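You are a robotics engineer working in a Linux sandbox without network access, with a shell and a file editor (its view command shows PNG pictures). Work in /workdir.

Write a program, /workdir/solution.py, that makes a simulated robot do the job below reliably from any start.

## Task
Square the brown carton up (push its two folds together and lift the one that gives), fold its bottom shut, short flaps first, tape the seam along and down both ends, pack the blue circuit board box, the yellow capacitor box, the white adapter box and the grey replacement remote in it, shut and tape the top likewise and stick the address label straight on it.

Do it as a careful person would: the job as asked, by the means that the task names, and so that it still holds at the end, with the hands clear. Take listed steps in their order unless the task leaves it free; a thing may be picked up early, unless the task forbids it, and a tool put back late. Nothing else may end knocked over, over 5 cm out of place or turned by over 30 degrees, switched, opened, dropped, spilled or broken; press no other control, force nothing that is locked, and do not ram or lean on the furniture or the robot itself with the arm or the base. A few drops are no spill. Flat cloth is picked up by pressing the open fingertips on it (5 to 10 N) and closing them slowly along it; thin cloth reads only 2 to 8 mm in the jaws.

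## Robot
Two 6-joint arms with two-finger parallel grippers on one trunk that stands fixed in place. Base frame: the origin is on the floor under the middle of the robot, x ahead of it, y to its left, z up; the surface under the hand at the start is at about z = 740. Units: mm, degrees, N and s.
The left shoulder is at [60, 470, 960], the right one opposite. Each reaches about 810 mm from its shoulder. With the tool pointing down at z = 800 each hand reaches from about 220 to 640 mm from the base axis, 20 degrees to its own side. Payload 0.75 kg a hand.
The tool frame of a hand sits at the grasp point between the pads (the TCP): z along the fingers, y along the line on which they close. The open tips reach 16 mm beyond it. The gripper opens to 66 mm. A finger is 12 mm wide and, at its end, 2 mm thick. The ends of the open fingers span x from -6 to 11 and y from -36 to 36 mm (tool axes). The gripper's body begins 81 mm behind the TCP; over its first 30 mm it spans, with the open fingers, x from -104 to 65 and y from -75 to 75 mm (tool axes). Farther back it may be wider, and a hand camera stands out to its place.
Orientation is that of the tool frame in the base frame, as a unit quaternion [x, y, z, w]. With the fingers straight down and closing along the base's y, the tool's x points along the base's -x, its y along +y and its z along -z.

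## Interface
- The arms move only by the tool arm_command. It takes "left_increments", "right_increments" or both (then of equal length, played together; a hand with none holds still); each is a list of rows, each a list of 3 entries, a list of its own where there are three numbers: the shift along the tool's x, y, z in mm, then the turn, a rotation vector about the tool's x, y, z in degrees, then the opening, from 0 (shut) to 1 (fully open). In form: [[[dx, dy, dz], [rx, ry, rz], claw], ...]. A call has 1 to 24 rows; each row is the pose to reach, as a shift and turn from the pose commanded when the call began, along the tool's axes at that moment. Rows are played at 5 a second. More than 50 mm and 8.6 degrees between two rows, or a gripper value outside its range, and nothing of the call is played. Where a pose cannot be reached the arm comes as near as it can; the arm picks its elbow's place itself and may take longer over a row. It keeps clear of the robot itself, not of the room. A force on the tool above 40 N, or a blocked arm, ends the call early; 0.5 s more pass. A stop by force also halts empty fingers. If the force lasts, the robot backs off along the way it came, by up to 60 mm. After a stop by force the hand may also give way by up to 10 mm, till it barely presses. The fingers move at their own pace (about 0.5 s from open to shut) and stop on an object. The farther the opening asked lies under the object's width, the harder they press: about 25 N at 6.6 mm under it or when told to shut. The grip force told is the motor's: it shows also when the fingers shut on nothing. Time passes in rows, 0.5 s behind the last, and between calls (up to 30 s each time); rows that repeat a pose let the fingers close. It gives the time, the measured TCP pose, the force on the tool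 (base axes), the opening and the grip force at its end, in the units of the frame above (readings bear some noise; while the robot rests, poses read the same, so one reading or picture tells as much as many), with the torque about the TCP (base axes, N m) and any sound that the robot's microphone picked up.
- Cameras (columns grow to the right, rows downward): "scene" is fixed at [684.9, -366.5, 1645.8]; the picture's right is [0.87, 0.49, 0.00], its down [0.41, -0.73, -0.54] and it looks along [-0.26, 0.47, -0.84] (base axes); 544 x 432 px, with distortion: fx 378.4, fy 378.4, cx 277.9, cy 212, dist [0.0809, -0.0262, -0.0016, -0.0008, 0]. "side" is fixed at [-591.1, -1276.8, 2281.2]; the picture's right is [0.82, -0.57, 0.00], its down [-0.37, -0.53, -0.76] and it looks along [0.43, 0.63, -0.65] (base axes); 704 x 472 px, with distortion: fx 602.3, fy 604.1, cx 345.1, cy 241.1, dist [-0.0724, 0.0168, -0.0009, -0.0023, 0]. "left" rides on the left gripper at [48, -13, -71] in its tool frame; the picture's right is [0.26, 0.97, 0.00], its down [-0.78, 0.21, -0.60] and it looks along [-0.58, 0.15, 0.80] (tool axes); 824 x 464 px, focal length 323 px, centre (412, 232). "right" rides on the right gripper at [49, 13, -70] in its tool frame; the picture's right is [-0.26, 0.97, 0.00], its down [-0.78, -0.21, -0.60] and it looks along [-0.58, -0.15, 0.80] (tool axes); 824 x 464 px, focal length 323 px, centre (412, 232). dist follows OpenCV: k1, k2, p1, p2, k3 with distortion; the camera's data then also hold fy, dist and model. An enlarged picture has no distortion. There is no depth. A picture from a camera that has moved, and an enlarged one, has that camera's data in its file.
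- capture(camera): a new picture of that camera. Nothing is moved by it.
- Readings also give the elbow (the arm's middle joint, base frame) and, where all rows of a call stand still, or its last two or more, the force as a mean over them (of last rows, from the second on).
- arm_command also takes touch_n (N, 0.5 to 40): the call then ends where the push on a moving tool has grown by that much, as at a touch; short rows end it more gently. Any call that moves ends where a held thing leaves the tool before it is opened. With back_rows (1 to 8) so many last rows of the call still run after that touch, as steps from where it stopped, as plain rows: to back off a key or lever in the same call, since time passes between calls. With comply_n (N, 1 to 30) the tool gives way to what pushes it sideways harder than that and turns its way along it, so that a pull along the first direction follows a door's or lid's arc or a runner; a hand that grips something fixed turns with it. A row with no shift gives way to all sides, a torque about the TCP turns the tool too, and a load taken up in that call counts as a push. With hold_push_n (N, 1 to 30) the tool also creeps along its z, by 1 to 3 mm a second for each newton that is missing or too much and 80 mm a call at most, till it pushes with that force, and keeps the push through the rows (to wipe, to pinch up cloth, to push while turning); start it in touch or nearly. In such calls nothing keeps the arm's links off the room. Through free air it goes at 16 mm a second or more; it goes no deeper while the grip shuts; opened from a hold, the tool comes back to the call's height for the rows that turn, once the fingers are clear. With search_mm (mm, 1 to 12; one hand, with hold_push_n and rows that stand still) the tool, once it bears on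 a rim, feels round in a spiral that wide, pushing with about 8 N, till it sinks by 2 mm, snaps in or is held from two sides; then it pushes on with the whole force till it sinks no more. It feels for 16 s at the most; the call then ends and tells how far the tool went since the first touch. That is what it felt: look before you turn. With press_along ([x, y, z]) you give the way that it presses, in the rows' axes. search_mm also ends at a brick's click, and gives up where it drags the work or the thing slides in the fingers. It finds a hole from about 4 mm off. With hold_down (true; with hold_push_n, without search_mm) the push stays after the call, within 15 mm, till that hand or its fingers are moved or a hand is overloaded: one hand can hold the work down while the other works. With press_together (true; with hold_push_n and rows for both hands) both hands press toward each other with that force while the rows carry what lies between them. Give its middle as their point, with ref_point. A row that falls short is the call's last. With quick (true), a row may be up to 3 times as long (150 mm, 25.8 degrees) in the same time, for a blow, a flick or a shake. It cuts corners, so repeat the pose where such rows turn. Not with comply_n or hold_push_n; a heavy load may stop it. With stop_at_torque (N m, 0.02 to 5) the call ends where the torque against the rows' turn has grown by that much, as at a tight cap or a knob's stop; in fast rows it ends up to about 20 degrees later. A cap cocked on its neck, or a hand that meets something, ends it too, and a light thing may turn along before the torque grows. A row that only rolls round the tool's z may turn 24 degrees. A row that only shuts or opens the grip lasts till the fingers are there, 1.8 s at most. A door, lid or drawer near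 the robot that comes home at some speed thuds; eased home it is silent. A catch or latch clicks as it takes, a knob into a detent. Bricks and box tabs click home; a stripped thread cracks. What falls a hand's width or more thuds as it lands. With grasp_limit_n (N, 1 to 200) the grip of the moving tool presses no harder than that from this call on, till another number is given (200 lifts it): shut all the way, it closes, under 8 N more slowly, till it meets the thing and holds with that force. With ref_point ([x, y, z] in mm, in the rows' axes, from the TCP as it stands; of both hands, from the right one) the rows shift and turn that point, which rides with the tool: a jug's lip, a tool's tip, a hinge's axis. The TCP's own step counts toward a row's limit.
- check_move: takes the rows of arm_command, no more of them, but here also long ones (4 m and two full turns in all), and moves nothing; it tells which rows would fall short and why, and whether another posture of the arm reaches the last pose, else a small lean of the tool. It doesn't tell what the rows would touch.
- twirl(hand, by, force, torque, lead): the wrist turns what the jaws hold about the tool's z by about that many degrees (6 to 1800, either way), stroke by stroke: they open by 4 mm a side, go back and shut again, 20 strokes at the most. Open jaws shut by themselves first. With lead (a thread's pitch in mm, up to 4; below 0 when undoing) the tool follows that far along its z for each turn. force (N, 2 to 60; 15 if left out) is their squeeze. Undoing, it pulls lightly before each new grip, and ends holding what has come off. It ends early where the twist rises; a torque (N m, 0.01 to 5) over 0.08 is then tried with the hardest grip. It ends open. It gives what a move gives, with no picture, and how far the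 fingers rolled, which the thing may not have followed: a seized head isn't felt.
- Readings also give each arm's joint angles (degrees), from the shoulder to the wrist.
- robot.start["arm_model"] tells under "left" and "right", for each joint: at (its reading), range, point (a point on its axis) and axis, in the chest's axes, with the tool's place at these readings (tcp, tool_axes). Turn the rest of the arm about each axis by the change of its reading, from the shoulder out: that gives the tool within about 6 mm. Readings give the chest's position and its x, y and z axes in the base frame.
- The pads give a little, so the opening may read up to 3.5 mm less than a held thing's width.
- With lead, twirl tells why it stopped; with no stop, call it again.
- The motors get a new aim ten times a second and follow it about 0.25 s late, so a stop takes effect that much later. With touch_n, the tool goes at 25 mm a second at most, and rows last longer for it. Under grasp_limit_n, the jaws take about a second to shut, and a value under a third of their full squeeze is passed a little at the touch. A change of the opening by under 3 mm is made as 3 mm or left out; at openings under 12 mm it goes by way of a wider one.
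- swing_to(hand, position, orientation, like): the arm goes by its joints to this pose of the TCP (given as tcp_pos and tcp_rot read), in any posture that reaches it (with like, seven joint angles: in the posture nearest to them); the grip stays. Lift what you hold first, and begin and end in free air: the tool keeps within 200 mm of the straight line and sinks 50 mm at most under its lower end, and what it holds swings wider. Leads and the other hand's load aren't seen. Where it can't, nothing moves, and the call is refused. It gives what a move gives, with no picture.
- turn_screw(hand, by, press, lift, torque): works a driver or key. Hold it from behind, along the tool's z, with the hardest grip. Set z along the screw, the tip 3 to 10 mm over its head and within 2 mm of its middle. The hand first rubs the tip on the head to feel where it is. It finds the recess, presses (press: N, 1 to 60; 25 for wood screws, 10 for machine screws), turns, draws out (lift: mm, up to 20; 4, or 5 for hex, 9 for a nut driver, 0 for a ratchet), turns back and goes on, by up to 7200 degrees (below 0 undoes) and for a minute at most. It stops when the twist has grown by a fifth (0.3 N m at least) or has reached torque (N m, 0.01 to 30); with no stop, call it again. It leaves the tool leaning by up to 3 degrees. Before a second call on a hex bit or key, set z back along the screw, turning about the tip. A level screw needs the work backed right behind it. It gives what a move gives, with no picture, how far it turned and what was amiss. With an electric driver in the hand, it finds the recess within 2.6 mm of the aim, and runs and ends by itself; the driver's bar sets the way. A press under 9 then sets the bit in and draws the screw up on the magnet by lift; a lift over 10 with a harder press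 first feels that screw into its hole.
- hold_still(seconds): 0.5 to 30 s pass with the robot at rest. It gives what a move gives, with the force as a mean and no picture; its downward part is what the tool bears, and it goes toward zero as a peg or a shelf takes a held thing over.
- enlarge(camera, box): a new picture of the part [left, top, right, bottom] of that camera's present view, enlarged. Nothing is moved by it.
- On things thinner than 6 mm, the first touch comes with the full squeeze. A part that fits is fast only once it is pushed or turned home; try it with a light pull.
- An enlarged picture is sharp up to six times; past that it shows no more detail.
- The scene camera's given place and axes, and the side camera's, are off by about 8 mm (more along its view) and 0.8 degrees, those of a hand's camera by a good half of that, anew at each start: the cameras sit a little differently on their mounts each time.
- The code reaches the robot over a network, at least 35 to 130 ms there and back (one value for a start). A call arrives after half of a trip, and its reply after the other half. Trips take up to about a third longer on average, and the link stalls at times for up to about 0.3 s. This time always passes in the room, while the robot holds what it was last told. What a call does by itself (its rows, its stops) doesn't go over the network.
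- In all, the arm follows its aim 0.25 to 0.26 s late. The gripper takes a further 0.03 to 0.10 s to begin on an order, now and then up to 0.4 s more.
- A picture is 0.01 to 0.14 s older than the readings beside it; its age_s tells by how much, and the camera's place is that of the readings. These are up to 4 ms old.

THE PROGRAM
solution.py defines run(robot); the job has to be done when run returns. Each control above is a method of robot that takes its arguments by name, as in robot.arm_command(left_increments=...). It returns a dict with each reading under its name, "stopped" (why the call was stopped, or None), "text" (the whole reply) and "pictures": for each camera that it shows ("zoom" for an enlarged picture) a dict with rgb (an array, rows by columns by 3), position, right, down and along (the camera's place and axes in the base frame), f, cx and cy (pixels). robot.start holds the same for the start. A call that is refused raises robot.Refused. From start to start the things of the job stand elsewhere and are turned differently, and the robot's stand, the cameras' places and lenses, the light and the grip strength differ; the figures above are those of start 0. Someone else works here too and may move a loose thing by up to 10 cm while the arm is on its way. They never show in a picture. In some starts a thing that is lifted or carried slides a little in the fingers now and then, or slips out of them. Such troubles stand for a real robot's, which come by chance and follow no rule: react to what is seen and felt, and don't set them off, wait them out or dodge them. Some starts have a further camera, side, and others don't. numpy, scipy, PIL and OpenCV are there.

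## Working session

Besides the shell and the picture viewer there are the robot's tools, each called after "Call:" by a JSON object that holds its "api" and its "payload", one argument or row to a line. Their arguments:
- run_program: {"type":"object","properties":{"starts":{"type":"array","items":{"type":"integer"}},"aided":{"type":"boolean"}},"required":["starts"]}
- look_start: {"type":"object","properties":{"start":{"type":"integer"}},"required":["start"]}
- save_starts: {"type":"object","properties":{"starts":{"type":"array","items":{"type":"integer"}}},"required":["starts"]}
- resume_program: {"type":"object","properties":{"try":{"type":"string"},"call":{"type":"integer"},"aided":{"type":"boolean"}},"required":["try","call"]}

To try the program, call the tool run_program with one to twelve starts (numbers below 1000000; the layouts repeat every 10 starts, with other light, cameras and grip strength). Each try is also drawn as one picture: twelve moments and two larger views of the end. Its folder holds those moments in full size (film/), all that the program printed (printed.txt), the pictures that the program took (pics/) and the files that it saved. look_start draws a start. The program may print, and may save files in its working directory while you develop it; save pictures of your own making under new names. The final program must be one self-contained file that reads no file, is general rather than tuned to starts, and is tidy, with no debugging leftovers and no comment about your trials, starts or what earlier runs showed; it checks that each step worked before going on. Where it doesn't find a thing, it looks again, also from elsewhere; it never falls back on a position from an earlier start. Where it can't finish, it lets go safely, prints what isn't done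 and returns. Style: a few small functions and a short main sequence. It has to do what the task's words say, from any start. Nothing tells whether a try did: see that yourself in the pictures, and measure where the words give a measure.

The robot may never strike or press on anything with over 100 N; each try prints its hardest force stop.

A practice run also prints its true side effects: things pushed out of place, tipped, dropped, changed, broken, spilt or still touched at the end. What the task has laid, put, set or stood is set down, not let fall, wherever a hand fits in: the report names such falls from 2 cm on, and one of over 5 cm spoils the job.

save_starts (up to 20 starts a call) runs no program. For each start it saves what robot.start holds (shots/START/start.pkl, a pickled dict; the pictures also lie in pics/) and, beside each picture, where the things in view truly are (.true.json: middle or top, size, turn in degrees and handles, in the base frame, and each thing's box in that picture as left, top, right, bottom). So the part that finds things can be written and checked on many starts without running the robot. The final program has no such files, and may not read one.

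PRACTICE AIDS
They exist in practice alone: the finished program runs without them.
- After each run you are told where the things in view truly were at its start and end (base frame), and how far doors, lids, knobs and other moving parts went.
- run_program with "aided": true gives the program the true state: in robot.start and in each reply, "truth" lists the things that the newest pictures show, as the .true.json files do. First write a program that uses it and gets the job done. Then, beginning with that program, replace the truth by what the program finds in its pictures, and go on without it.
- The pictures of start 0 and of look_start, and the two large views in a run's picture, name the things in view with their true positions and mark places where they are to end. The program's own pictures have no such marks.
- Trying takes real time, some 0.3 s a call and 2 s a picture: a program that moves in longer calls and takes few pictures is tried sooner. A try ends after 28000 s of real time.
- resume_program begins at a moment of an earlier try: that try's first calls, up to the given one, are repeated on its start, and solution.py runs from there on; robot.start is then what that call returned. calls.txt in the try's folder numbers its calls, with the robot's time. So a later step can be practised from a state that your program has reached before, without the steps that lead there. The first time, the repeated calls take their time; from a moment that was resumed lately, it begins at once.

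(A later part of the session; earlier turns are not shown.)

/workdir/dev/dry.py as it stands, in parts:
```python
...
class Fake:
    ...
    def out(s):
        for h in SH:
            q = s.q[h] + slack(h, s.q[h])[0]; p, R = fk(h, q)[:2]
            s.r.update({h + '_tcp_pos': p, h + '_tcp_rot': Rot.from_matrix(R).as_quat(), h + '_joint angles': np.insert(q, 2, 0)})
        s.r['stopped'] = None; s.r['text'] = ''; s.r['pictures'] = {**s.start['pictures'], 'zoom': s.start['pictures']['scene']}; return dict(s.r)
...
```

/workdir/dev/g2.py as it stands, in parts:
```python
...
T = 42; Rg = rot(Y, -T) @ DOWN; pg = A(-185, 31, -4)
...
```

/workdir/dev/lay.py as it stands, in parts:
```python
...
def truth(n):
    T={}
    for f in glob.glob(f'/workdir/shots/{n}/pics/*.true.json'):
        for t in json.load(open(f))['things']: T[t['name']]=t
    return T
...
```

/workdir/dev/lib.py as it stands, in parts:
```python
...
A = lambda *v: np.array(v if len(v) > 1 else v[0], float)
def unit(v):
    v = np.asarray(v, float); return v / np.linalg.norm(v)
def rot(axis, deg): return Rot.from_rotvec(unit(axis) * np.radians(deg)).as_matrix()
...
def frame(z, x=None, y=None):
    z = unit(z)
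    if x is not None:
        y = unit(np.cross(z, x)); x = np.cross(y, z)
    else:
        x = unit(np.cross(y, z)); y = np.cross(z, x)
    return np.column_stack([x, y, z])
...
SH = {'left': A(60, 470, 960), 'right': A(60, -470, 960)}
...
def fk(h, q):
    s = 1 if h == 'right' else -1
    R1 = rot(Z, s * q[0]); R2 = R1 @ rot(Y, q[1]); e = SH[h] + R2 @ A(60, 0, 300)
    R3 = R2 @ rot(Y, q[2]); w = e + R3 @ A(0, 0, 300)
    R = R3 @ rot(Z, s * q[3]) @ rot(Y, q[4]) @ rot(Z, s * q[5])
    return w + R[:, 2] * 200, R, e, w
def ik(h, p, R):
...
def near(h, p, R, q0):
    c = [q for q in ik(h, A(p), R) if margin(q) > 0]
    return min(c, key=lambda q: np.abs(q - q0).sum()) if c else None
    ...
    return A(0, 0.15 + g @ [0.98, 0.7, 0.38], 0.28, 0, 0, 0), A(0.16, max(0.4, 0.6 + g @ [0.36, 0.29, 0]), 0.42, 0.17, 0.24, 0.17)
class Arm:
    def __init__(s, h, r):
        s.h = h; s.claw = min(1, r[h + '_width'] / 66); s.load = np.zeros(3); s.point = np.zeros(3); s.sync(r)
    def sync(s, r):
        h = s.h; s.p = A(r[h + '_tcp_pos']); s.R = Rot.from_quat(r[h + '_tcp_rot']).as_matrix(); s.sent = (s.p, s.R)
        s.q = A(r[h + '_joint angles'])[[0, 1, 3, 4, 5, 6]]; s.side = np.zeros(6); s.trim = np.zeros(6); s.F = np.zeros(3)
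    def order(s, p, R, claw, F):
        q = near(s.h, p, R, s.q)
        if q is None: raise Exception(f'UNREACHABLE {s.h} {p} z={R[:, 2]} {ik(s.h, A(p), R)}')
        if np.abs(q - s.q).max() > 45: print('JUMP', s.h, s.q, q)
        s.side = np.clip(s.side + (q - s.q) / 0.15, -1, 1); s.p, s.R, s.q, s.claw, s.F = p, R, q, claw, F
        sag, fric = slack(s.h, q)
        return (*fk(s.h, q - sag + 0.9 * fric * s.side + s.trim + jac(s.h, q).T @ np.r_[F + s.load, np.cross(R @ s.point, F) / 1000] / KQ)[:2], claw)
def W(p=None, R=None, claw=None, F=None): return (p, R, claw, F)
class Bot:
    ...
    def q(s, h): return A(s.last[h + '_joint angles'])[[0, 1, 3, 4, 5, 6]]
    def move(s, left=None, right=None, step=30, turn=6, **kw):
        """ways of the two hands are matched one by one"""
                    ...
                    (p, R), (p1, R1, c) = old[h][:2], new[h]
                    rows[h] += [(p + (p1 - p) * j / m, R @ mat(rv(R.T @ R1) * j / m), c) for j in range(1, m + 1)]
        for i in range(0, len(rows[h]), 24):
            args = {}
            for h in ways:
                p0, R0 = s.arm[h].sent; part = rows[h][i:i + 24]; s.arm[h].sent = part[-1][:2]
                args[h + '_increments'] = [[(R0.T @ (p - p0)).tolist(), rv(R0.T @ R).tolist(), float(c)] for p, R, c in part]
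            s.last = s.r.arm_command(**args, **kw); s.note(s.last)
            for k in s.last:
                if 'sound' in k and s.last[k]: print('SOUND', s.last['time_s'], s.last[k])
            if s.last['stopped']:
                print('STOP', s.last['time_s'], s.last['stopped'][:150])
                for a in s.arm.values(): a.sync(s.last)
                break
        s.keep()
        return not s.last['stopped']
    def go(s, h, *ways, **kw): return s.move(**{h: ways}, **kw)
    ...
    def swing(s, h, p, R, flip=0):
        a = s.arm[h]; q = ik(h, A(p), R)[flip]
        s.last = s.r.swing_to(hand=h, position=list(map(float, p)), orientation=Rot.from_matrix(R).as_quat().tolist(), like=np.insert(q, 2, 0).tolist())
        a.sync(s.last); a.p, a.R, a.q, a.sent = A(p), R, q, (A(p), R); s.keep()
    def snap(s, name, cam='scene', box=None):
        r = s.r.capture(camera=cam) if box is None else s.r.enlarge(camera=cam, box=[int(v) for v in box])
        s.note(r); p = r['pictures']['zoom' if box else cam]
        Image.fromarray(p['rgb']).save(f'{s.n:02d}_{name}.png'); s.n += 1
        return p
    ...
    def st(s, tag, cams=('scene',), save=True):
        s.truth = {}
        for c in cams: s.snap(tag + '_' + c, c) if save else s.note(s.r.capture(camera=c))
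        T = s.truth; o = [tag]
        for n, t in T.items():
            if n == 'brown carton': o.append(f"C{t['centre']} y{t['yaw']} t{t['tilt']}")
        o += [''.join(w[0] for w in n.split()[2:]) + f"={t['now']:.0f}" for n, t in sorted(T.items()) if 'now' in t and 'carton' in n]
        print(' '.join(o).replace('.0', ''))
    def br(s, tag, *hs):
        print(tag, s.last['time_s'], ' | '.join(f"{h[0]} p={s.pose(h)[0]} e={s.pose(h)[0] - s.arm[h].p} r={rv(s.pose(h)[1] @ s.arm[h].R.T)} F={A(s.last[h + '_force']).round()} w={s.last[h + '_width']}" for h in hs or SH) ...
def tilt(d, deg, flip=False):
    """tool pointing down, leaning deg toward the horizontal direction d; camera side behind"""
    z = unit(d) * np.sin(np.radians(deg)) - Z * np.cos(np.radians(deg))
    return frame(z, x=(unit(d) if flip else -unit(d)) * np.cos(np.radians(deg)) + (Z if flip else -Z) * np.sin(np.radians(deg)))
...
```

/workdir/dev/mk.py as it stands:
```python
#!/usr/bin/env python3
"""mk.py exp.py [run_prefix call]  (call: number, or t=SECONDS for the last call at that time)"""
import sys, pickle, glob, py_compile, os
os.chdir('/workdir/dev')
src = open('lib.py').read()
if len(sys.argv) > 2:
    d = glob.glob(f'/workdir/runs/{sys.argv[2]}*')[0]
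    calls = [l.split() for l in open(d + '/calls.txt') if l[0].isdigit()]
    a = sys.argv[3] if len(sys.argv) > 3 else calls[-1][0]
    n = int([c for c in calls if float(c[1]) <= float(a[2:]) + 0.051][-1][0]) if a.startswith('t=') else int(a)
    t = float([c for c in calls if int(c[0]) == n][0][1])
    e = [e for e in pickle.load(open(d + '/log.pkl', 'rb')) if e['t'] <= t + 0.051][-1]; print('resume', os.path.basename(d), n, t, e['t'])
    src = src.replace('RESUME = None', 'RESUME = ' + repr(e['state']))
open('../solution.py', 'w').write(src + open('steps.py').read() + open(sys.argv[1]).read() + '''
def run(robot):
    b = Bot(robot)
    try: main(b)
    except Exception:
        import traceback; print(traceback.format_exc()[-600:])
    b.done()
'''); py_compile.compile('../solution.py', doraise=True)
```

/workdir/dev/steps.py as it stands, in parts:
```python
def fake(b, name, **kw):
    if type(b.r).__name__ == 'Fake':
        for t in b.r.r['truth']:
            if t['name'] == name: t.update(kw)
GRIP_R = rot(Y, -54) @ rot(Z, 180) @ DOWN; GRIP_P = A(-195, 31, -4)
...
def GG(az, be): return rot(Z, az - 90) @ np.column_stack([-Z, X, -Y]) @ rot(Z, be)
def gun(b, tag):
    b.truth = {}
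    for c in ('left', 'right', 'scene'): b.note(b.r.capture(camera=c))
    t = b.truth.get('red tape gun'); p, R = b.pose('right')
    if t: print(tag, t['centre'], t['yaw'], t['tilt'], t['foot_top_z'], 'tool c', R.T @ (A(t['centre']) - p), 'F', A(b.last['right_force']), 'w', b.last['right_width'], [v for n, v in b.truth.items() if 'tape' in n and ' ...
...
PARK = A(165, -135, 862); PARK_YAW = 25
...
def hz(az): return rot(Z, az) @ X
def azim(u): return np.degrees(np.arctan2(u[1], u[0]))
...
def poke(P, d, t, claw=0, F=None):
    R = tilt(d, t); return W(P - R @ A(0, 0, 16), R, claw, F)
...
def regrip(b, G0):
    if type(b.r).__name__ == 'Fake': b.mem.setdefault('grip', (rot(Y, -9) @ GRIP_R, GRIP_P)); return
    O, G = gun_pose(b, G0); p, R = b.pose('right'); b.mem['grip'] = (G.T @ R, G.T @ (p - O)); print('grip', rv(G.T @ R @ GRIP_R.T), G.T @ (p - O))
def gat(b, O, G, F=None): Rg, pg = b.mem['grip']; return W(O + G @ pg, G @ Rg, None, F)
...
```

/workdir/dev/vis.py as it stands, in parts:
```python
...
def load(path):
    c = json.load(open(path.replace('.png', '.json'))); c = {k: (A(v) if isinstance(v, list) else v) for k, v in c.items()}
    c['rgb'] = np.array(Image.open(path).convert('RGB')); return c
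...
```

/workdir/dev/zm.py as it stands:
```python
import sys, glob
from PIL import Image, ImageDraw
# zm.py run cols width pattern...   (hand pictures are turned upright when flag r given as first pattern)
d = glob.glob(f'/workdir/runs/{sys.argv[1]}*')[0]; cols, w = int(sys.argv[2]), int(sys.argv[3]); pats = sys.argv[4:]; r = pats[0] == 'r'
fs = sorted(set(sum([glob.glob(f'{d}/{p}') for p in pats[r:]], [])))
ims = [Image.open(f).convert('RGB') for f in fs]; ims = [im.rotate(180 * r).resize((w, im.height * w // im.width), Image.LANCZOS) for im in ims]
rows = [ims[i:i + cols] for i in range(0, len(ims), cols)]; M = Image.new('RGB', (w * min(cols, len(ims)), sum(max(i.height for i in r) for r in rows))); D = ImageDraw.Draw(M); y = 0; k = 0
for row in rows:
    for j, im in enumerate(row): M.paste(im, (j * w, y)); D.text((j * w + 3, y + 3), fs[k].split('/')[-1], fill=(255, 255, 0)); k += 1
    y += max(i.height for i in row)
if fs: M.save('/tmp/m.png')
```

Call:
{"api": "resume_program", "payload": {
  "try": "037_start3",
  "call": 255,
  "aided": true
}}

```text
start 3: the program ran to its end; ended at 462 s after 55 calls; force stops 0; side effects: so gun is still touched; picture: runs/044_start3/film.png
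truly, at the start (base frame, mm): brown carton middle [421.0, 206.0, 742.0], turned -83.0 degrees; blue circuit board box middle [353.0, 543.0, 753.0], turned 30.0 degrees; brown carton inside top [376.0, 201.0, 818.0], turned -83.0 degrees; yellow capacitor box middle [340.0, 414.0, 755.0], turned -103.0 degrees; white adapter box middle [496.0, 416.0, 757.0], turned -49.0 degrees; grey replacement remote middle [451.0, -303.0, 749.0], turned -15.0 degrees; address label middle [614.0, 496.0, 815.0], turned -73.0 degrees; brown carton back bottom flap middle [350.0, 47.0, 751.0], turned to 0.0 degrees (shut 90.0, open 0.0); brown carton back wall middle [438.0, 58.0, 751.0], turned to 178.0 degrees (shut 90.0, open 0.0); brown carton right wall middle [442.0, 23.0, 744.0], turned to 2.0 degrees (shut 90.0, open 0.0); brown carton front bottom flap middle [332.0, 196.0, 742.0], turned to 0.0 degrees (shut 90.0, open 0.0); brown carton left bottom flap middle [332.0, 231.0, 748.0], turned to 0.0 degrees (shut 90.0, open 0.0); red tape gun middle [466.0, -152.0, 769.0], turned 0.0 degrees; brown carton back top flap middle [526.0, 68.0, 751.0], turned to 0.0 degrees (shut 90.0, open 0.0); brown carton left wall middle [417.0, 241.0, 748.0], turned to 2.0 degrees (shut 90.0, open 0.0); brown carton front top flap middle [509.0, 217.0, 742.0], turned to 0.0 degrees (shut 90.0, open 0.0)
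truly, at the end (base frame, mm): brown carton middle [382.0, -120.0, 866.0], turned -24.0 degrees; blue circuit board box middle [353.0, 543.0, 753.0], turned 30.0 degrees; brown carton inside top [414.0, -50.0, 911.0], turned -24.0 degrees; yellow capacitor box middle [340.0, 414.0, 755.0], turned -103.0 degrees; white adapter box middle [496.0, 416.0, 757.0], turned -49.0 degrees; grey replacement remote middle [451.0, -303.0, 749.0], turned -15.0 degrees; address label middle [614.0, 496.0, 815.0], turned -73.0 degrees; red tape gun middle [115.0, -110.0, 1045.0], turned -28.0 degrees; brown carton left wall middle [314.0, -5.0, 866.0], turned to 88.2 degrees (shut 90.0, open 0.0); brown carton left bottom flap middle [348.0, -22.0, 913.0], turned to 90.0 degrees (shut 90.0, open 0.0); brown carton left top flap middle [314.0, -5.0, 782.0], turned to -0.0 degrees (shut 90.0, open 0.0); brown carton back bottom flap middle [434.0, -17.0, 917.0], turned to 90.3 degrees (shut 90.0, open 0.0); brown carton back wall middle [450.0, 18.0, 866.0], turned to 91.8 degrees (shut 90.0, open 0.0); brown carton front bottom flap middle [398.0, -86.0, 917.0], turned to 89.7 degrees (shut 90.0, open 0.0); brown carton back top flap middle [449.0, 17.0, 778.0], turned to 1.2 degrees (shut 90.0, open 0.0); brown carton right bottom flap middle [483.0, -81.0, 913.0], turned to 90.0 degrees (shut 90.0, open 0.0)
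truly, parts that move: brown carton back bottom flap turns from 90 (shut) to 0 (open) degrees: 0 at the start, 0 to 90.3 on the way, 90.3 at the end; brown carton back wall turns from 90 (shut) to 0 (open) degrees: 178 at the start, 91.8 to 178 on the way, 91.8 at the end; brown carton right wall turns from 90 (shut) to 0 (open) degrees: 2 at the start, 2 to 88.2 on the way, 88.2 at the end; brown carton front bottom flap turns from 90 (shut) to 0 (open) degrees: 0 at the start, 0 to 89.8 on the way, 89.7 at the end; brown carton left bottom flap turns from 90 (shut) to 0 (open) degrees: 0 at the start, 0 to 90.1 on the way, 90 at the end; brown carton back top flap turns from 90 (shut) to 0 (open) degrees: 0 at the start, 0 to 1.2 on the way, 1.2 at the end; brown carton left wall turns from 90 (shut) to 0 (open) degrees: 2 at the start, 2 to 88.2 on the way, 88.2 at the end; brown carton front top flap turns from 90 (shut) to 0 (open) degrees: 0 at the start, 0 to 0.9 on the way, 0.9 at the end
grip [ 0.1 -5.4  0.8] [-210.    41.5   -7.2]
past [148.5  -2.  907.7] rot [-0.   5.6 -0. ] F [ 0.3 -0.3 -2.5] [382.0, -122.0, 866.0] -25.0 []
down [125.  -10.7 852.8] rot [ 1.9  6.8 -1.7] F [ 6.5  2.4 -0.6] [382.0, -122.0, 866.0] -25.0 ['heard: rip']
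up [124.5  -4.8 897. ] rot [ 1.9  6.7 -0.8] F [  5.2   1.3 -10.1] [382.0, -122.0, 866.0] -25.0 []
down [154.6  -5.2 852.8] rot [-0.   8.8 -0.9] F [ 1.9  2.3 -0.8] [382.0, -122.0, 866.0] -25.0 []
b40 [152.4  -3.6 858.6] rot [-0.1  7.4 -1.2] F [ 7.4 12.3 -2.5] [382.0, -122.0, 866.0] -25.0 []
b30 [151.3  -2.2 866.1] rot [-0.1  6.6 -0.3] F [ 4.4 12.6 -0.9] [382.0, -122.0, 866.0] -25.0 []
b24 [151.1   1.9 868.9] rot [-0.9  6.5 -0.6] F [ 3.8 11.2 -1.6] [382.0, -122.0, 866.0] -25.0 []
b18 [150.    2.2 871.3] rot [-1.   6.5 -0.1] F [ 1.4  6.3 -4.6] [382.0, -122.0, 866.0] -25.0 []
b12 [151.4   5.9 878.3] rot [-2.   6.4 -0.8] F [ 2.2  8.  -1.1] [382.0, -122.0, 866.0] -25.0 []
away [170.    4.8 886. ] rot [-2.   7.4 -0.2] F [-0.8 -9.3 -9.3] [382.0, -122.0, 866.0] -25.0 []
['heard: snap']
```

```bash
cd /workdir/dev; python3 zm.py 044 4 400 '0*.png'
```

```text
(no output)
```

View /tmp/m.png

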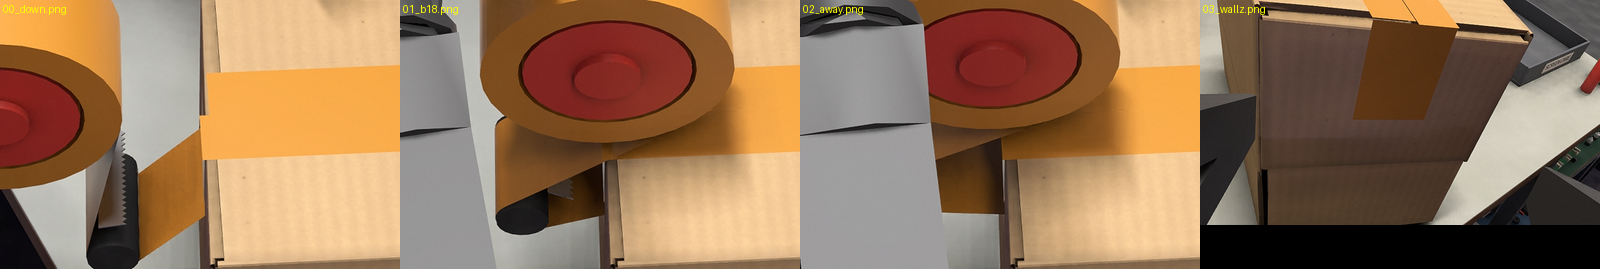

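```bash
cd /workdir/dev
cat >> steps.py <<'E'
def put_gun(b):
    G0 = GG(65, 35); regrip(b, G0); b.R.point = np.zeros(3); p0, R0 = b.R.p, b.R.R
    Rh = rot(Z, -115) @ rot(Y, 54) @ GRIP_R; p1 = A(330, -330, 1080); G = rot(Z, 21); p2 = (PARK + G @ GRIP_P) + Z * 120
    b.go('right', W(p1, Rh), *[W(p2 + (p1 - p2) * k + Z * 60 * np.sin(k * np.pi), rot(Z, 21 - 136 * k) @ rot(Y, 54 * min(1, 2 * k)) @ GRIP_R) for k in np.linspace(1, 0, 11)[1:]])
    regrip(b, G); b.go('right', gat(b, PARK + Z * 40, G)); b.R.load = Z * 0; b.go('right', gat(b, PARK - Z * 2, G, -Z * 3), step=6); gun(b, 'down')
    b.go('right', W(claw=0.8)); b.go('right', W(b.R.p + Z * 100), step=20); gun(b, 'parked')
def clamp(c, az, roll, pitch, gap=0, F=0, off=0):
    """both hands on the long walls; roll 0 = mount side down"""
    u = hz(az); n = np.cross(u, Z); out = []
    for s in (1, -1):
        z = -s * n; R = rot(n, roll) @ frame(z, x=Z); R = rot(np.cross(Z, z), pitch) @ R
        out.append(W(c + n * s * (78 + gap) - R[:, 2] * 16, R, 1, z * F))
    return out
def both(b, *ways, **kw): return b.move([w[0] for w in ways], [w[1] for w in ways], **kw)
E
cat > e10.py <<'E'
def main(b):
    put_gun(b); c, az = A(415, -51, 856), 156; c1, az1 = A(400, 0, 803), 165; S = 1
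    b.go('left', W(b.L.p + A(0, 100, 50)))
    l, r = clamp(c, az, 0, 15, 60); b.swing('left', l[0] + Z * 60, l[1], FL); b.swing('right', r[0] + Z * 60, r[1], FR); print(b.q('left'), b.q('right'))
    both(b, clamp(c, az, 0, 15, 60), clamp(c, az, 0, 15, 12)); both(b, clamp(c, az, 0, 15, 0, 12), step=4); b.br('sq'); b.st('sq')
    def at(k): return clamp(c + (c1 - c) * [k, k, 0] + Z * 65, az + (az1 - az) * k, S * 180 * k, 15 * abs(1 - 2 * k), 0, 12)
    both(b, at(0), step=10); b.st('lift'); both(b, *[at(k) for k in np.linspace(0, .5, 7)[1:]]); b.br('half'); b.st('half'); both(b, *[at(k) for k in np.linspace(.5, 1, 7)[1:]]); b.br('over'); b.st('over'); print(b.q('left'), b.q('right'))
    both(b, clamp(c1 + Z * 20, az1, S * 180, 15, 0, 12), step=15); both(b, clamp(c1 - Z * 3, az1, S * 180, 15, 0, 12), step=4); b.br('set'); b.st('set')
    both(b, clamp(c1, az1, S * 180, 15, 15), step=5); both(b, clamp(c1 + Z * 20, az1, S * 180, 15, 70)); b.st('free')
FL = FR = 0
E
python3 - <<'E'
exec(open('lib.py').read()); exec(open('steps.py').read())
for roll in (0,45,90,135,180,-90):
    l,r=clamp(A(410,-25,921),160,roll,15*abs(1-abs(roll)/90)); print(roll,[q.round() for q in ik('left',l[0],l[1])],[q.round() for q in ik('right',r[0],r[1])])
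E
```

```text
0 [array([27., 43., 79., 81., 76., 59.]), array([  27.,   43.,   79.,  -99.,  -76., -121.])] [array([ 35.,  17., 130., 133.,  50.,  24.]), array([  35.,   17.,  130.,  -47.,  -50., -156.])]
45 [array([ 26.,  46.,  80.,  87.,  81., 100.]), array([ 26.,  46.,  80., -93., -81., -80.])] [array([ 34.,  22., 131., 139.,  61.,  63.]), array([  34.,   22.,  131.,  -41.,  -61., -117.])]
90 [array([ 26.,  50.,  79.,  94.,  85., 141.]), array([ 26.,  50.,  79., -86., -85., -39.])] [array([ 34.,  27., 131., 142.,  73., 103.]), array([ 34.,  27., 131., -38., -73., -77.])]
135 [array([  26.,   46.,   80.,   87.,   81., -170.]), array([ 26.,  46.,  80., -93., -81.,  10.])] [array([ 34.,  22., 131., 139.,  61., 153.]), array([ 34.,  22., 131., -41., -61., -27.])]
180 [array([  27.,   43.,   79.,   81.,   76., -121.]), array([ 27.,  43.,  79., -99., -76.,  59.])] [array([  35.,   17.,  130.,  133.,   50., -156.]), array([ 35.,  17., 130., -47., -50.,  24.])]
-90 [array([ 26.,  50.,  79.,  94.,  85., -39.]), array([ 26.,  50.,  79., -86., -85., 141.])] [array([ 34.,  27., 131., 142.,  73., -77.]), array([ 34.,  27., 131., -38., -73., 103.])]
```

```bash
cd /workdir/dev; sed -i 's/S = 1$/S = -1/' e10.py; ./mk.py e10.py 044; ./dry.py
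```

```text
resume 044_start3 310 461.9 461.8
  !! call 17 right to [ 376.3 -102.5  825. ] reach 344 j5min 63 margin 5 q [  34.   38.  125.  135.   64. -170.]
  !! call 18 right to [ 361.3 -156.6  841.7] reach 310 j5min 66 margin 4 q [  27.   33.  134.  129.   68. -171.]
dry done 18 calls 35.2 s
```

```bash
cd /workdir/dev; sed -i 's/S = -1$/S = 1/; s/FL = FR = 0/FL = FR = 1/' e10.py; ./mk.py e10.py 044; ./dry.py
```

```text
resume 044_start3 310 461.9 461.8
  !! call 10 right to [ 375.6 -144.6  865.1] reach 283 j5min 61 margin 2 q [  32.   27.  136.  -38.  -61. -169.]
  !! call 11 right to [ 380.9 -126.7  871.7] reach 297 j5min 60 margin 6 q [  34.   27.  133.  -37.  -60. -169.]
dry done 18 calls 35.2 s
```

Call:
{"api": "resume_program", "payload": {
  "try": "044_start3",
  "call": 310,
  "aided": true
}}

```text
start 3: the program ran to its end; ended at 486 s after 22 calls; force stops 2, the hardest at 53 N; side effects: so gun is still touched; picture: runs/045_start3/film.png
truly, at the start (base frame, mm): brown carton middle [421.0, 206.0, 742.0], turned -83.0 degrees; blue circuit board box middle [353.0, 543.0, 753.0], turned 30.0 degrees; brown carton inside top [376.0, 201.0, 818.0], turned -83.0 degrees; yellow capacitor box middle [340.0, 414.0, 755.0], turned -103.0 degrees; white adapter box middle [496.0, 416.0, 757.0], turned -49.0 degrees; grey replacement remote middle [451.0, -303.0, 749.0], turned -15.0 degrees; address label middle [614.0, 496.0, 815.0], turned -73.0 degrees; brown carton back bottom flap middle [350.0, 47.0, 751.0], turned to 0.0 degrees (shut 90.0, open 0.0); brown carton back wall middle [438.0, 58.0, 751.0], turned to 178.0 degrees (shut 90.0, open 0.0); brown carton right wall middle [442.0, 23.0, 744.0], turned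 to 2.0 degrees (shut 90.0, open 0.0); brown carton front bottom flap middle [332.0, 196.0, 742.0], turned to 0.0 degrees (shut 90.0, open 0.0); brown carton left bottom flap middle [332.0, 231.0, 748.0], turned to 0.0 degrees (shut 90.0, open 0.0); red tape gun middle [466.0, -152.0, 769.0], turned 0.0 degrees; brown carton back top flap middle [526.0, 68.0, 751.0], turned to 0.0 degrees (shut 90.0, open 0.0); brown carton left wall middle [417.0, 241.0, 748.0], turned to 2.0 degrees (shut 90.0, open 0.0); brown carton front top flap middle [509.0, 217.0, 742.0], turned to 0.0 degrees (shut 90.0, open 0.0)
truly, at the end (base frame, mm): brown carton middle [510.0, -14.0, 900.0], turned -7.0 degrees; blue circuit board box middle [353.0, 543.0, 753.0], turned 30.0 degrees; brown carton inside top [515.0, 21.0, 819.0], turned -7.0 degrees; yellow capacitor box middle [340.0, 414.0, 755.0], turned -103.0 degrees; white adapter box middle [496.0, 416.0, 757.0], turned -49.0 degrees; grey replacement remote middle [451.0, -303.0, 749.0], turned -15.0 degrees; address label middle [614.0, 496.0, 815.0], turned -73.0 degrees; red tape gun middle [27.0, -136.0, 861.0], turned 21.0 degrees; brown carton front bottom flap middle [516.0, 32.0, 857.0], turned to 89.7 degrees (shut 90.0, open 0.0); brown carton left bottom flap middle [444.0, 33.0, 820.0], turned to 90.0 degrees (shut 90.0, open 0.0); brown carton back bottom flap middle [519.0, 22.0, 780.0], turned to 90.3 degrees (shut 90.0, open 0.0); brown carton left wall middle [400.0, -9.0, 824.0], turned to 88.2 degrees (shut 90.0, open 0.0); brown carton right bottom flap middle [590.0, 13.0, 818.0], turned to 90.0 degrees (shut 90.0, open 0.0); brown carton back wall middle [512.0, -32.0, 748.0], turned to 91.8 degrees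 (shut 90.0, open 0.0); brown carton front top flap middle [498.0, -102.0, 909.0], turned to 1.0 degrees (shut 90.0, open 0.0); brown carton right wall middle [622.0, -38.0, 824.0], turned to 88.2 degrees (shut 90.0, open 0.0)
truly, parts that move: brown carton back bottom flap turns from 90 (shut) to 0 (open) degrees: 0 at the start, 0 to 90.3 on the way, 90.3 at the end; brown carton back wall turns from 90 (shut) to 0 (open) degrees: 178 at the start, 91.8 to 178 on the way, 91.8 at the end; brown carton right wall turns from 90 (shut) to 0 (open) degrees: 2 at the start, 2 to 88.2 on the way, 88.2 at the end; brown carton front bottom flap turns from 90 (shut) to 0 (open) degrees: 0 at the start, 0 to 89.8 on the way, 89.7 at the end; brown carton left bottom flap turns from 90 (shut) to 0 (open) degrees: 0 at the start, 0 to 90.1 on the way, 90 at the end; brown carton back top flap turns from 90 (shut) to 0 (open) degrees: 0 at the start, 0 to 1.2 on the way, 0.5 at the end; brown carton left wall turns from 90 (shut) to 0 (open) degrees: 2 at the start, 2 to 88.2 on the way, 88.2 at the end; brown carton front top flap turns from 90 (shut) to 0 (open) degrees: 0 at the start, 0 to 1 on the way, 1 at the end
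grip [ 0.3 -3.9  7.8] [-212.2   42.2  -12.2]
grip [ 0.5 -9.3  4.8] [-201.8   36.2    4.4]
down [17.0, -147.0, 881.0] 19.0 1 [850.0, 913.0] tool c [25.7 -2.9 56.2] F [-1.9  0.3 -0.7] w 21.9 []
parked [17.0, -147.0, 862.0] 19.0 0 [833.0, 891.0] tool c [-82.3  -2.3 111.7] F [ 0.7  0.2 -5.4] w 53.1 []
STOP 479.4 stopped in row 4 (left hand): the arm was blocked (upper arm on something outside); the commanded pose is now the measured one
[  22.5   50.4   67.2 -104.5  -84.5 -116.2] [111.9   5.1 123.8 -50.2  52.9 -78.7]
STOP 485.7 stopped in row 4 (right hand): the force on the tool passed its limit at 53 N (the readings are from after the stop); the commanded pose is now the me
92, in move
    new = {h: s.arm[h].order(p + d * k, R @ mat(v * k), c, F + G * k) for h, (p, d, R, v, c, F, G) in legs.items()}
              ~~~~~~~~~~~~~~^^^^^^^^^^^^^^^^^^^^^^^^^^^^^^^^^^^^^^^^^
  File "solution.py", line 61, in order
    if q is None: raise Exception(f'UNREACHABLE {s.h} {p} z={R[:, 2]} {ik(s.h, A(p), R)}')
                  ^^^^^^^^^^^^^^^^^^^^^^^^^^^^^^^^^^^^^^^^^^^^^^^^^^^^^^^^^^^^^^^^^^^^^^^^
Exception: UNREACHABLE right [ 259.8 -123.7  877. ] z=[ 0.5  0.8 -0.4] [array([  61.5,   10.4,  148.8, -175.8,   43.5,   -1.8]), array([ 61.5,  10.4, 148.8,   4.2, -43.5, 178.2])]
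```

```bash
cd /workdir/dev
python3 - <<'E'
s=open('lib.py').read()
s=s.replace("    def snap(s, name","""    def travel(s, h, p, R, claw=None, high=1030):
        a = s.arm[h]; up = lambda p, R: within(h, A(p[0], p[1], max(p[2], high)), R)
        q0 = near(h, up(a.p, a.R), a.R, a.q); q1 = ik(h, up(p, R), R)[0]; n = int(np.abs(q1 - q0).max() / 5) + 2
        return s.go(h, *[W(*fk(h, q0 + (q1 - q0) * k)[:2], claw) for k in np.linspace(0, 1, n)], W(p, R), step=40, turn=8)
    def snap(s, name""")
s=s.replace("class Arm:","""def within(h, p, R, reach=565):
    w = p - R[:, 2] * 200 - SH[h]; r = np.hypot(w[0], w[1])
    return p - unit(w * [1, 1, 0]) * max(0, r - np.sqrt(reach**2 - w[2]**2))
class Arm:""")
open('lib.py','w').write(s)
s=open('e10.py').read()
s=s.replace("put_gun(b); ","").replace("S = 1\n","S = -1\n").replace("    b.go('left', W(b.L.p + A(0, 100, 50)))\n","")
s=s.replace("b.swing('left', l[0] + Z * 60, l[1], FL); b.swing('right', r[0] + Z * 60, r[1], FR)","b.travel('left', l[0] + Z * 60, l[1]); b.travel('right', r[0] + Z * 60, r[1])")
open('e10.py','w').write(s)
E
tail -14 ../runs/045*/calls.txt
```

```text
319 473.2 s arm_command
320 474.8 s arm_command
321 474.9 s capture
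322 475.0 s capture
323 475.0 s capture
324 476.0 s arm_command
325 477.6 s arm_command
326 477.6 s capture
327 477.7 s capture
328 477.8 s capture
329 479.4 s arm_command
330 482.4 s swing_to
331 484.4 s swing_to
332 485.7 s arm_command
```

```bash
cd /workdir/dev; ./mk.py e10.py 045 328; ./dry.py; python3 - <<'E'
import pickle
L=pickle.load(open('/workdir/runs/045_start3/log.pkl','rb'))
for e in L[-6:]: print(e['t'], e['r']['left_tcp_pos'], e['r']['left_joint angles'], e['r']['right_joint angles'])
E
```

```text
resume 045_start3 328 477.8 477.6
  !! call 14 right to [ 376.3 -102.5  825. ] reach 344 j5min 63 margin 5 q [  34.   38.  125.  135.   64. -170.]
  !! call 15 right to [ 361.3 -156.6  841.7] reach 310 j5min 66 margin 4 q [  27.   33.  134.  129.   68. -171.]
dry done 15 calls 37.6 s
476.0 [218.0, 119.3, 955.7] [80.8, -2.1, 0.0, 150.5, -138.9, 49.4, -22.9] [139.8, 20.8, 0.0, 123.6, -55.7, 80.7, -32.5]
477.6 [217.9, 119.3, 955.8] [80.8, -2.1, 0.0, 150.5, -138.9, 49.4, -22.9] [140.0, 6.7, 0.0, 119.0, -54.4, 92.0, -48.3]
479.4 [217.3, 200.9, 992.1] [75.1, -29.0, 0.0, 161.5, -132.2, 34.1, -34.8] [140.1, 6.6, 0.0, 118.8, -54.5, 92.1, -48.3]
482.4 [473.9, 89.4, 911.6] [22.6, 50.3, 0.0, 67.7, -104.5, -84.2, -116.4] [140.1, 6.6, 0.0, 118.9, -54.5, 92.1, -48.3]
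484.4 [474.9, 89.5, 912.8] [22.5, 50.4, 0.0, 67.2, -104.5, -84.5, -116.2] [111.9, 5.1, 0.0, 123.8, -50.2, 52.9, -78.7]
485.7 [477.2, 88.4, 871.1] [22.5, 55.3, 0.0, 66.4, -103.7, -83.1, -121.0] [114.9, 5.3, 0.0, 127.0, -59.2, 52.0, -70.7]
```

Call:
{"api": "resume_program", "payload": {
  "try": "045_start3",
  "call": 328,
  "aided": true
}}

```text
start 3: the program ran to its end; ended at 530 s after 21 calls; force stops 0; side effects: so gun is still touched; picture: runs/046_start3/film.png
truly, at the start (base frame, mm): brown carton middle [421.0, 206.0, 742.0], turned -83.0 degrees; blue circuit board box middle [353.0, 543.0, 753.0], turned 30.0 degrees; brown carton inside top [376.0, 201.0, 818.0], turned -83.0 degrees; yellow capacitor box middle [340.0, 414.0, 755.0], turned -103.0 degrees; white adapter box middle [496.0, 416.0, 757.0], turned -49.0 degrees; grey replacement remote middle [451.0, -303.0, 749.0], turned -15.0 degrees; address label middle [614.0, 496.0, 815.0], turned -73.0 degrees; brown carton back bottom flap middle [350.0, 47.0, 751.0], turned to 0.0 degrees (shut 90.0, open 0.0); brown carton back wall middle [438.0, 58.0, 751.0], turned to 178.0 degrees (shut 90.0, open 0.0); brown carton right wall middle [442.0, 23.0, 744.0], turned to 2.0 degrees (shut 90.0, open 0.0); brown carton front bottom flap middle [332.0, 196.0, 742.0], turned to 0.0 degrees (shut 90.0, open 0.0); brown carton left bottom flap middle [332.0, 231.0, 748.0], turned to 0.0 degrees (shut 90.0, open 0.0); red tape gun middle [466.0, -152.0, 769.0], turned 0.0 degrees; brown carton back top flap middle [526.0, 68.0, 751.0], turned to 0.0 degrees (shut 90.0, open 0.0); brown carton left wall middle [417.0, 241.0, 748.0], turned to 2.0 degrees (shut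 90.0, open 0.0); brown carton front top flap middle [509.0, 217.0, 742.0], turned to 0.0 degrees (shut 90.0, open 0.0)
truly, at the end (base frame, mm): brown carton middle [401.0, -86.0, 793.0], turned 168.0 degrees; blue circuit board box middle [353.0, 543.0, 753.0], turned 30.0 degrees; yellow capacitor box middle [340.0, 414.0, 755.0], turned -103.0 degrees; white adapter box middle [496.0, 416.0, 757.0], turned -49.0 degrees; grey replacement remote middle [451.0, -303.0, 749.0], turned -15.0 degrees; address label middle [614.0, 496.0, 815.0], turned -73.0 degrees; brown carton back wall middle [427.0, 66.0, 792.0], turned to 91.9 degrees (shut 90.0, open 0.0); brown carton front top flap middle [401.0, -85.0, 882.0], turned to 0.5 degrees (shut 90.0, open 0.0); brown carton back top flap middle [427.0, 66.0, 881.0], turned to 1.0 degrees (shut 90.0, open 0.0); brown carton back bottom flap middle [420.0, 28.0, 742.0], turned to 90.1 degrees (shut 90.0, open 0.0); brown carton front bottom flap middle [409.0, -49.0, 742.0], turned to 89.7 degrees (shut 90.0, open 0.0); brown carton right top flap middle [305.0, 13.0, 878.0], turned to 0.0 degrees (shut 90.0, open 0.0); brown carton right bottom flap middle [342.0, 6.0, 746.0], turned to 89.8 degrees (shut 90.0, open 0.0); brown carton right wall middle [305.0, 12.0, 793.0], turned to 88.1 degrees (shut 90.0, open 0.0); brown carton left bottom flap middle [486.0, -26.0, 746.0], turned to 89.8 degrees (shut 90.0, open 0.0); brown carton left wall middle [524.0, -32.0, 793.0], turned to 88.1 degrees (shut 90.0, open 0.0)
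truly, parts that move: brown carton back bottom flap turns from 90 (shut) to 0 (open) degrees: 0 at the start, 0 to 90.3 on the way, 90.1 at the end; brown carton back wall turns from 90 (shut) to 0 (open) degrees: 178 at the start, 91.8 to 178 on the way, 91.9 at the end; brown carton right wall turns from 90 (shut) to 0 (open) degrees: 2 at the start, 2 to 88.2 on the way, 88.1 at the end; brown carton front bottom flap turns from 90 (shut) to 0 (open) degrees: 0 at the start, 0 to 89.7 on the way, 89.7 at the end; brown carton left bottom flap turns from 90 (shut) to 0 (open) degrees: 0 at the start, 0 to 90 on the way, 89.8 at the end; brown carton back top flap turns from 90 (shut) to 0 (open) degrees: 0 at the start, 0 to 2.2 on the way, 1 at the end; brown carton left wall turns from 90 (shut) to 0 (open) degrees: 2 at the start, 2 to 88.2 on the way, 88.1 at the end; brown carton front top flap turns from 90 (shut) to 0 (open) degrees: 0 at the start, 0 to 0.9 on the way, 0.5 at the end
[22.4 50.4 67.  75.7 84.2 63.4] [ 25.5   3.6 144.8 128.2  52.6  24.7]
sq 511.9 l p=[449.8  34.  861.8] e=[-3.2 -0.4  1.7] r=[ 0.1 -0.4 -0.4] F=[-7. 23.  5.] w=66.0 | r p=[ 378.1 -135.6  888.2] e=[ 1.1  0.8 28.1] r=[ 0.3 -0.5  0.2] F=[-12. -21.   7.] w=65.7
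sq C[384, -126, 866] y-23 t90 bbf=90 btf=2 bw=92 fbf=90 ftf=1 lbf=90 lw=88 rbf=90 rw=88
lift C[380, -127, 930] y-23 t94 bbf=90 btf=1 bw=92 fbf=90 ftf=1 lbf=90 lw=88 rbf=90 rw=88
half 518.5 l p=[436.   59.9 922.9] e=[-2.9 -3.2  1.9] r=[-0.1  0.  -0.4] F=[ 9.  6. -1.] w=66.0 | r p=[ 375.1 -112.5  943.8] e=[-1.   1.6 22.8] r=[-0.1  0.   0.3] F=[ -9. -13.   2.] w=66.0
half C[409, -110, 924] y5 t90 bbf=90 btf=1 bw=92 fbf=90 ftf=1 lbf=90 lw=88 rbf=90 rw=88
over 523.1 l p=[429.2  92.  919.4] e=[ 5.   1.7 -5.7] r=[0.7 0.8 1.2] F=[17.  6. -6.] w=66.0 | r p=[368.3 -84.8 948.7] e=[-7.5  5.5 23.6] r=[-0.3 -0.8  1.8] F=[ -8. -11.  -4.] w=66.0
over C[406, -77, 949] y169 t108 bbf=90 btf=1 bw=92 fbf=90 ftf=1 lbf=90 lw=88 rbf=90 rw=88
[  24.7   36.7   93.    84.4   72.  -126.5] [  36.9   15.8  124.8  123.5   47.6 -147.6]
set 527.0 l p=[431.5  90.7 808.9] e=[7.3 0.4 4.8] r=[-0.2 -0.9  0.9] F=[-3. 14.  6.] w=66.0 | r p=[368.3 -82.7 830.9] e=[-7.5  7.6 26.8] r=[-0.  -0.7  1.8] F=[-11. -14.   7.] w=66.0
set C[402, -75, 838] y168 t108 bbf=90 btf=1 bw=92 fbf=90 ftf=1 lbf=90 lw=88 rbf=90 rtf=0 rw=88
free C[401, -86, 793] y168 t90 bbf=90 btf=1 bw=92 fbf=90 ftf=0 lbf=90 lw=88 rbf=90 rtf=0 rw=88
```

```bash
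cd /workdir/dev
python3 - <<'E'
s=open('lib.py').read()
s=s.replace("""            for k in s.last:
                if 'sound' in k and s.last[k]: print('SOUND', s.last['time_s'], s.last[k])""","""            for l in s.last['text'].split('\\n'):
                if l and not l.startswith(('time_s', 'left_', 'right_', 'chest', 'left j', 'right j', 'elbow', 'stopped')): print('TXT', s.last['time_s'], l[:200])""")
open('lib.py','w').write(s)
E
cat >> steps.py <<'E'
def box(b, tag, save=False):
    """centre, u, n of the carton standing any way up"""
    b.st(tag, ('scene', 'left', 'right'), save); T = {k: A(v['centre']) for k, v in b.truth.items() if 'centre' in v}; N = 'brown carton'
    if N + ' left wall' in T and N + ' right wall' in T: l, r = T[N + ' left wall'], T[N + ' right wall']; u = unit((l - r) * [1, 1, 0])
    else: l, r = T[N], T[N + ' back wall']; u = hz(b.truth[N]['yaw'])
    if u[1] - u[0] < 0: u = -u
    return (l + r) / 2 * [1, 1, 0], u, np.cross(u, Z)
def splay(b, c, d, half, rim, hands, to=100):
    """d: outward direction of the left hand's flap"""
    def at(phi, up=0, F=0):
        r = np.radians(phi); out = []
        for s, (dd, t, side) in zip((1, -1), hands):
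            e = Z * np.cos(r) + s * d * np.sin(r); m = s * d * np.cos(r) - Z * np.sin(r)
            out.append(poke(c + s * d * half + Z * (rim + up) + e * 52 - m * np.interp(phi, (0, 60), (16, 5)) + side, dd, t, 0, m * F))
        return out
    l, r = at(-8, 50); b.travel('left', *l[:3]); b.travel('right', *r[:3]); both(b, at(-8), step=15)
    both(b, *[at(p, 0, 6 * min(1, p / 50)) for p in np.linspace(0, to, 11)], step=12); b.br('splay'); b.st('splay', ('scene', 'left', 'right'), False)
    both(b, at(70, 5), at(45, 15), at(45, 90))
E
cat > e10.py <<'E'
def main(b):
    fake(b, 'brown carton left wall', centre=[524, -32, 793]); fake(b, 'brown carton right wall', centre=[305, 12, 793])
    p, R = b.R.sent; b.R.sent = (p + Z * 25, R)
    b.move([W(b.L.p + A(0, 40, 150))], [W(b.R.p + A(0, -40, 150))]); b.br('x')
    c, u, n = box(b, 'c'); az = azim(u)
    splay(b, c, n, 75, 846, ((-n, 12, 0), (n, 12, 0))); b.st('long')
    c, u, n = box(b, 'c')
    splay(b, c, u, 110, 843, ((hz(az + 115), 10, 0), (hz(az - 125), 30, 0)), 70); b.st('short')
E
./mk.py e10.py 046; ./dry.py
```

```text
resume 046_start3 349 529.6 529.5
  !! call 1 right to [ 360.8 -198.1  966.1] reach 285 j5min 59 margin 4 q [  19.    4.  139.  110.   59. -147.]
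  !! call 11 right to [546.9 -42.1 976.4] reach 576 j5min 45 margin 22 q [41. 42. 47.  2. 60. -3.]
dry done 11 calls 24.0 s
```

```bash
cd /workdir/dev; python3 - <<'E'
s=open('steps.py').read()
s=s.replace("for s, (dd, t, side) in zip((1, -1), hands):","for s, (dd, t, xa) in zip((1, -1), hands):")
s=s.replace("out.append(poke(c + s * d * half + Z * (rim + up) + e * 52 - m * np.interp(phi, (0, 60), (16, 5)) + side, dd, t, 0, m * F))",
"R = frame(tilt(dd, t)[:, 2], x=hz(xa)); out.append(W(c + s * d * half + Z * (rim + up) + e * 52 - m * np.interp(phi, (0, 60), (16, 5)) - R[:, 2] * 16, R, 0, m * F))")
open('steps.py','w').write(s)
s=open('e10.py').read()
s=s.replace("((-n, 12, 0), (n, 12, 0))","((-n, 15, az + 70), (n, 15, az - 60))").replace("((hz(az + 115), 10, 0), (hz(az - 125), 30, 0))","((hz(az + 125), 15, az), (hz(az - 115), 33, az + 45))")
open('e10.py','w').write(s)
E
./mk.py e10.py 046; ./dry.py
```

```text
resume 046_start3 349 529.6 529.5
  !! call 1 right to [ 360.8 -198.1  966.1] reach 285 j5min 59 margin 4 q [  19.    4.  139.  110.   59. -147.]
dry done 14 calls 34.4 s
```

Call:
{"api": "resume_program", "payload": {
  "try": "046_start3",
  "call": 349,
  "aided": true
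}}

```text
start 3: the program ran to its end; ended at 577 s after 28 calls; force stops 0; side effects: so gun is still touched; picture: runs/047_start3/film.png
truly, at the start (base frame, mm): brown carton middle [421.0, 206.0, 742.0], turned -83.0 degrees; blue circuit board box middle [353.0, 543.0, 753.0], turned 30.0 degrees; brown carton inside top [376.0, 201.0, 818.0], turned -83.0 degrees; yellow capacitor box middle [340.0, 414.0, 755.0], turned -103.0 degrees; white adapter box middle [496.0, 416.0, 757.0], turned -49.0 degrees; grey replacement remote middle [451.0, -303.0, 749.0], turned -15.0 degrees; address label middle [614.0, 496.0, 815.0], turned -73.0 degrees; brown carton back bottom flap middle [350.0, 47.0, 751.0], turned to 0.0 degrees (shut 90.0, open 0.0); brown carton back wall middle [438.0, 58.0, 751.0], turned to 178.0 degrees (shut 90.0, open 0.0); brown carton right wall middle [442.0, 23.0, 744.0], turned to 2.0 degrees (shut 90.0, open 0.0); brown carton front bottom flap middle [332.0, 196.0, 742.0], turned to 0.0 degrees (shut 90.0, open 0.0); brown carton left bottom flap middle [332.0, 231.0, 748.0], turned to 0.0 degrees (shut 90.0, open 0.0); red tape gun middle [466.0, -152.0, 769.0], turned 0.0 degrees; brown carton back top flap middle [526.0, 68.0, 751.0], turned to 0.0 degrees (shut 90.0, open 0.0); brown carton left wall middle [417.0, 241.0, 748.0], turned to 2.0 degrees (shut 90.0, open 0.0); brown carton front top flap middle [509.0, 217.0, 742.0], turned to 0.0 degrees (shut 90.0, open 0.0)
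truly, at the end (base frame, mm): brown carton middle [395.0, -87.0, 793.0], turned 169.0 degrees; blue circuit board box middle [353.0, 543.0, 753.0], turned 30.0 degrees; brown carton inside top [411.0, -12.0, 748.0], turned 169.0 degrees; yellow capacitor box middle [340.0, 414.0, 755.0], turned -103.0 degrees; white adapter box middle [496.0, 416.0, 757.0], turned -49.0 degrees; grey replacement remote middle [451.0, -303.0, 749.0], turned -15.0 degrees; address label middle [614.0, 496.0, 815.0], turned -73.0 degrees; brown carton right top flap middle [279.0, 15.0, 872.0], turned to -31.2 degrees (shut 90.0, open 0.0); brown carton left top flap middle [537.0, -36.0, 873.0], turned to -29.4 degrees (shut 90.0, open 0.0); brown carton right wall middle [299.0, 11.0, 793.0], turned to 88.1 degrees (shut 90.0, open 0.0); brown carton left wall middle [518.0, -33.0, 793.0], turned to 88.1 degrees (shut 90.0, open 0.0); brown carton front top flap middle [390.0, -112.0, 872.0], turned to -43.3 degrees (shut 90.0, open 0.0); brown carton back top flap middle [427.0, 92.0, 869.0], turned to -46.1 degrees (shut 90.0, open 0.0); brown carton right bottom flap middle [336.0, 5.0, 746.0], turned to 89.8 degrees (shut 90.0, open 0.0); brown carton back wall middle [421.0, 65.0, 792.0], turned to 91.9 degrees (shut 90.0, open 0.0); brown carton left bottom flap middle [480.0, -27.0, 746.0], turned to 89.8 degrees (shut 90.0, open 0.0)
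truly, parts that move: brown carton back bottom flap turns from 90 (shut) to 0 (open) degrees: 0 at the start, 0 to 90.3 on the way, 90.1 at the end; brown carton back wall turns from 90 (shut) to 0 (open) degrees: 178 at the start, 91.8 to 178 on the way, 91.9 at the end; brown carton right wall turns from 90 (shut) to 0 (open) degrees: 2 at the start, 2 to 88.2 on the way, 88.1 at the end; brown carton front bottom flap turns from 90 (shut) to 0 (open) degrees: 0 at the start, 0 to 89.7 on the way, 89.7 at the end; brown carton left bottom flap turns from 90 (shut) to 0 (open) degrees: 0 at the start, 0 to 90 on the way, 89.8 at the end; brown carton back top flap turns from 90 (shut) to 0 (open) degrees: 0 at the start, -92.5 to 2.2 on the way, -46.1 at the end; brown carton left wall turns from 90 (shut) to 0 (open) degrees: 2 at the start, 2 to 88.2 on the way, 88.1 at the end; brown carton front top flap turns from 90 (shut) to 0 (open) degrees: 0 at the start, -88.1 to 0.9 on the way, -43.3 at the end
x 531.4 l p=[441.3 198.  973.5] e=[-1.   0.1 -3.6] r=[0.4 0.1 0. ] F=[-1. -0. -4.] w=66.0 | r p=[ 356.3 -198.5  973.1] e=[-1.4 -0.6 -4. ] r=[-0.3  0.1 -0. ] F=[-1. -1. -5.] w=66.0
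c C[401, -86, 793] y168 t90 bbf=90 btf=1 bw=92 fbf=90 ftf=0 ltf=-0 lw=88 rtf=0 rw=88
splay 559.0 l p=[437.8 119.  858.3] e=[-2.5  0.4  1. ] r=[ 0.3  0.3 -0.3] F=[ 1. -1.  8.] w=0.0 | r p=[ 386.9 -138.6  856.9] e=[-1.8  0.  -0.4] r=[0.1 0.3 0.3] F=[1. 1. 9.] w=0.0
splay C[400, -88, 793] y168 t90 bbf=90 btf=-92 bw=92 fbf=90 ftf=-88 ltf=-0 lw=88 rtf=0 rw=88
long C[400, -89, 793] y168 t90 bbf=90 btf=-46 bw=92 fbf=90 ftf=-43 ltf=-0 lw=88 rtf=0 rw=88
c C[400, -89, 793] y168 t90 bbf=90 btf=-46 bw=92 fbf=90 ftf=-43 ltf=-0 lw=88 rtf=0 rw=88
splay 574.6 l p=[256.7  25.1 881.1] e=[-1.3  2.   0.2] r=[ 0. -0.  0.] F=[ 4. -4.  5.] w=0.0 | r p=[561.1 -53.9 876.3] e=[-1.  -1.6 -2.6] r=[-0.3  0.4 -0.3] F=[-11.  -6.   5.] w=0.0
splay C[394, -87, 793] y168 t90 bbf=90 btf=-46 bw=92 ftf=-43 lbf=90 ltf=-62 lw=88 rbf=90 rtf=-65 rw=88
short C[395, -87, 793] y169 t90 btf=-46 bw=92 ftf=-43 lbf=90 ltf=-29 lw=88 rbf=90 rtf=-31 rw=88
```

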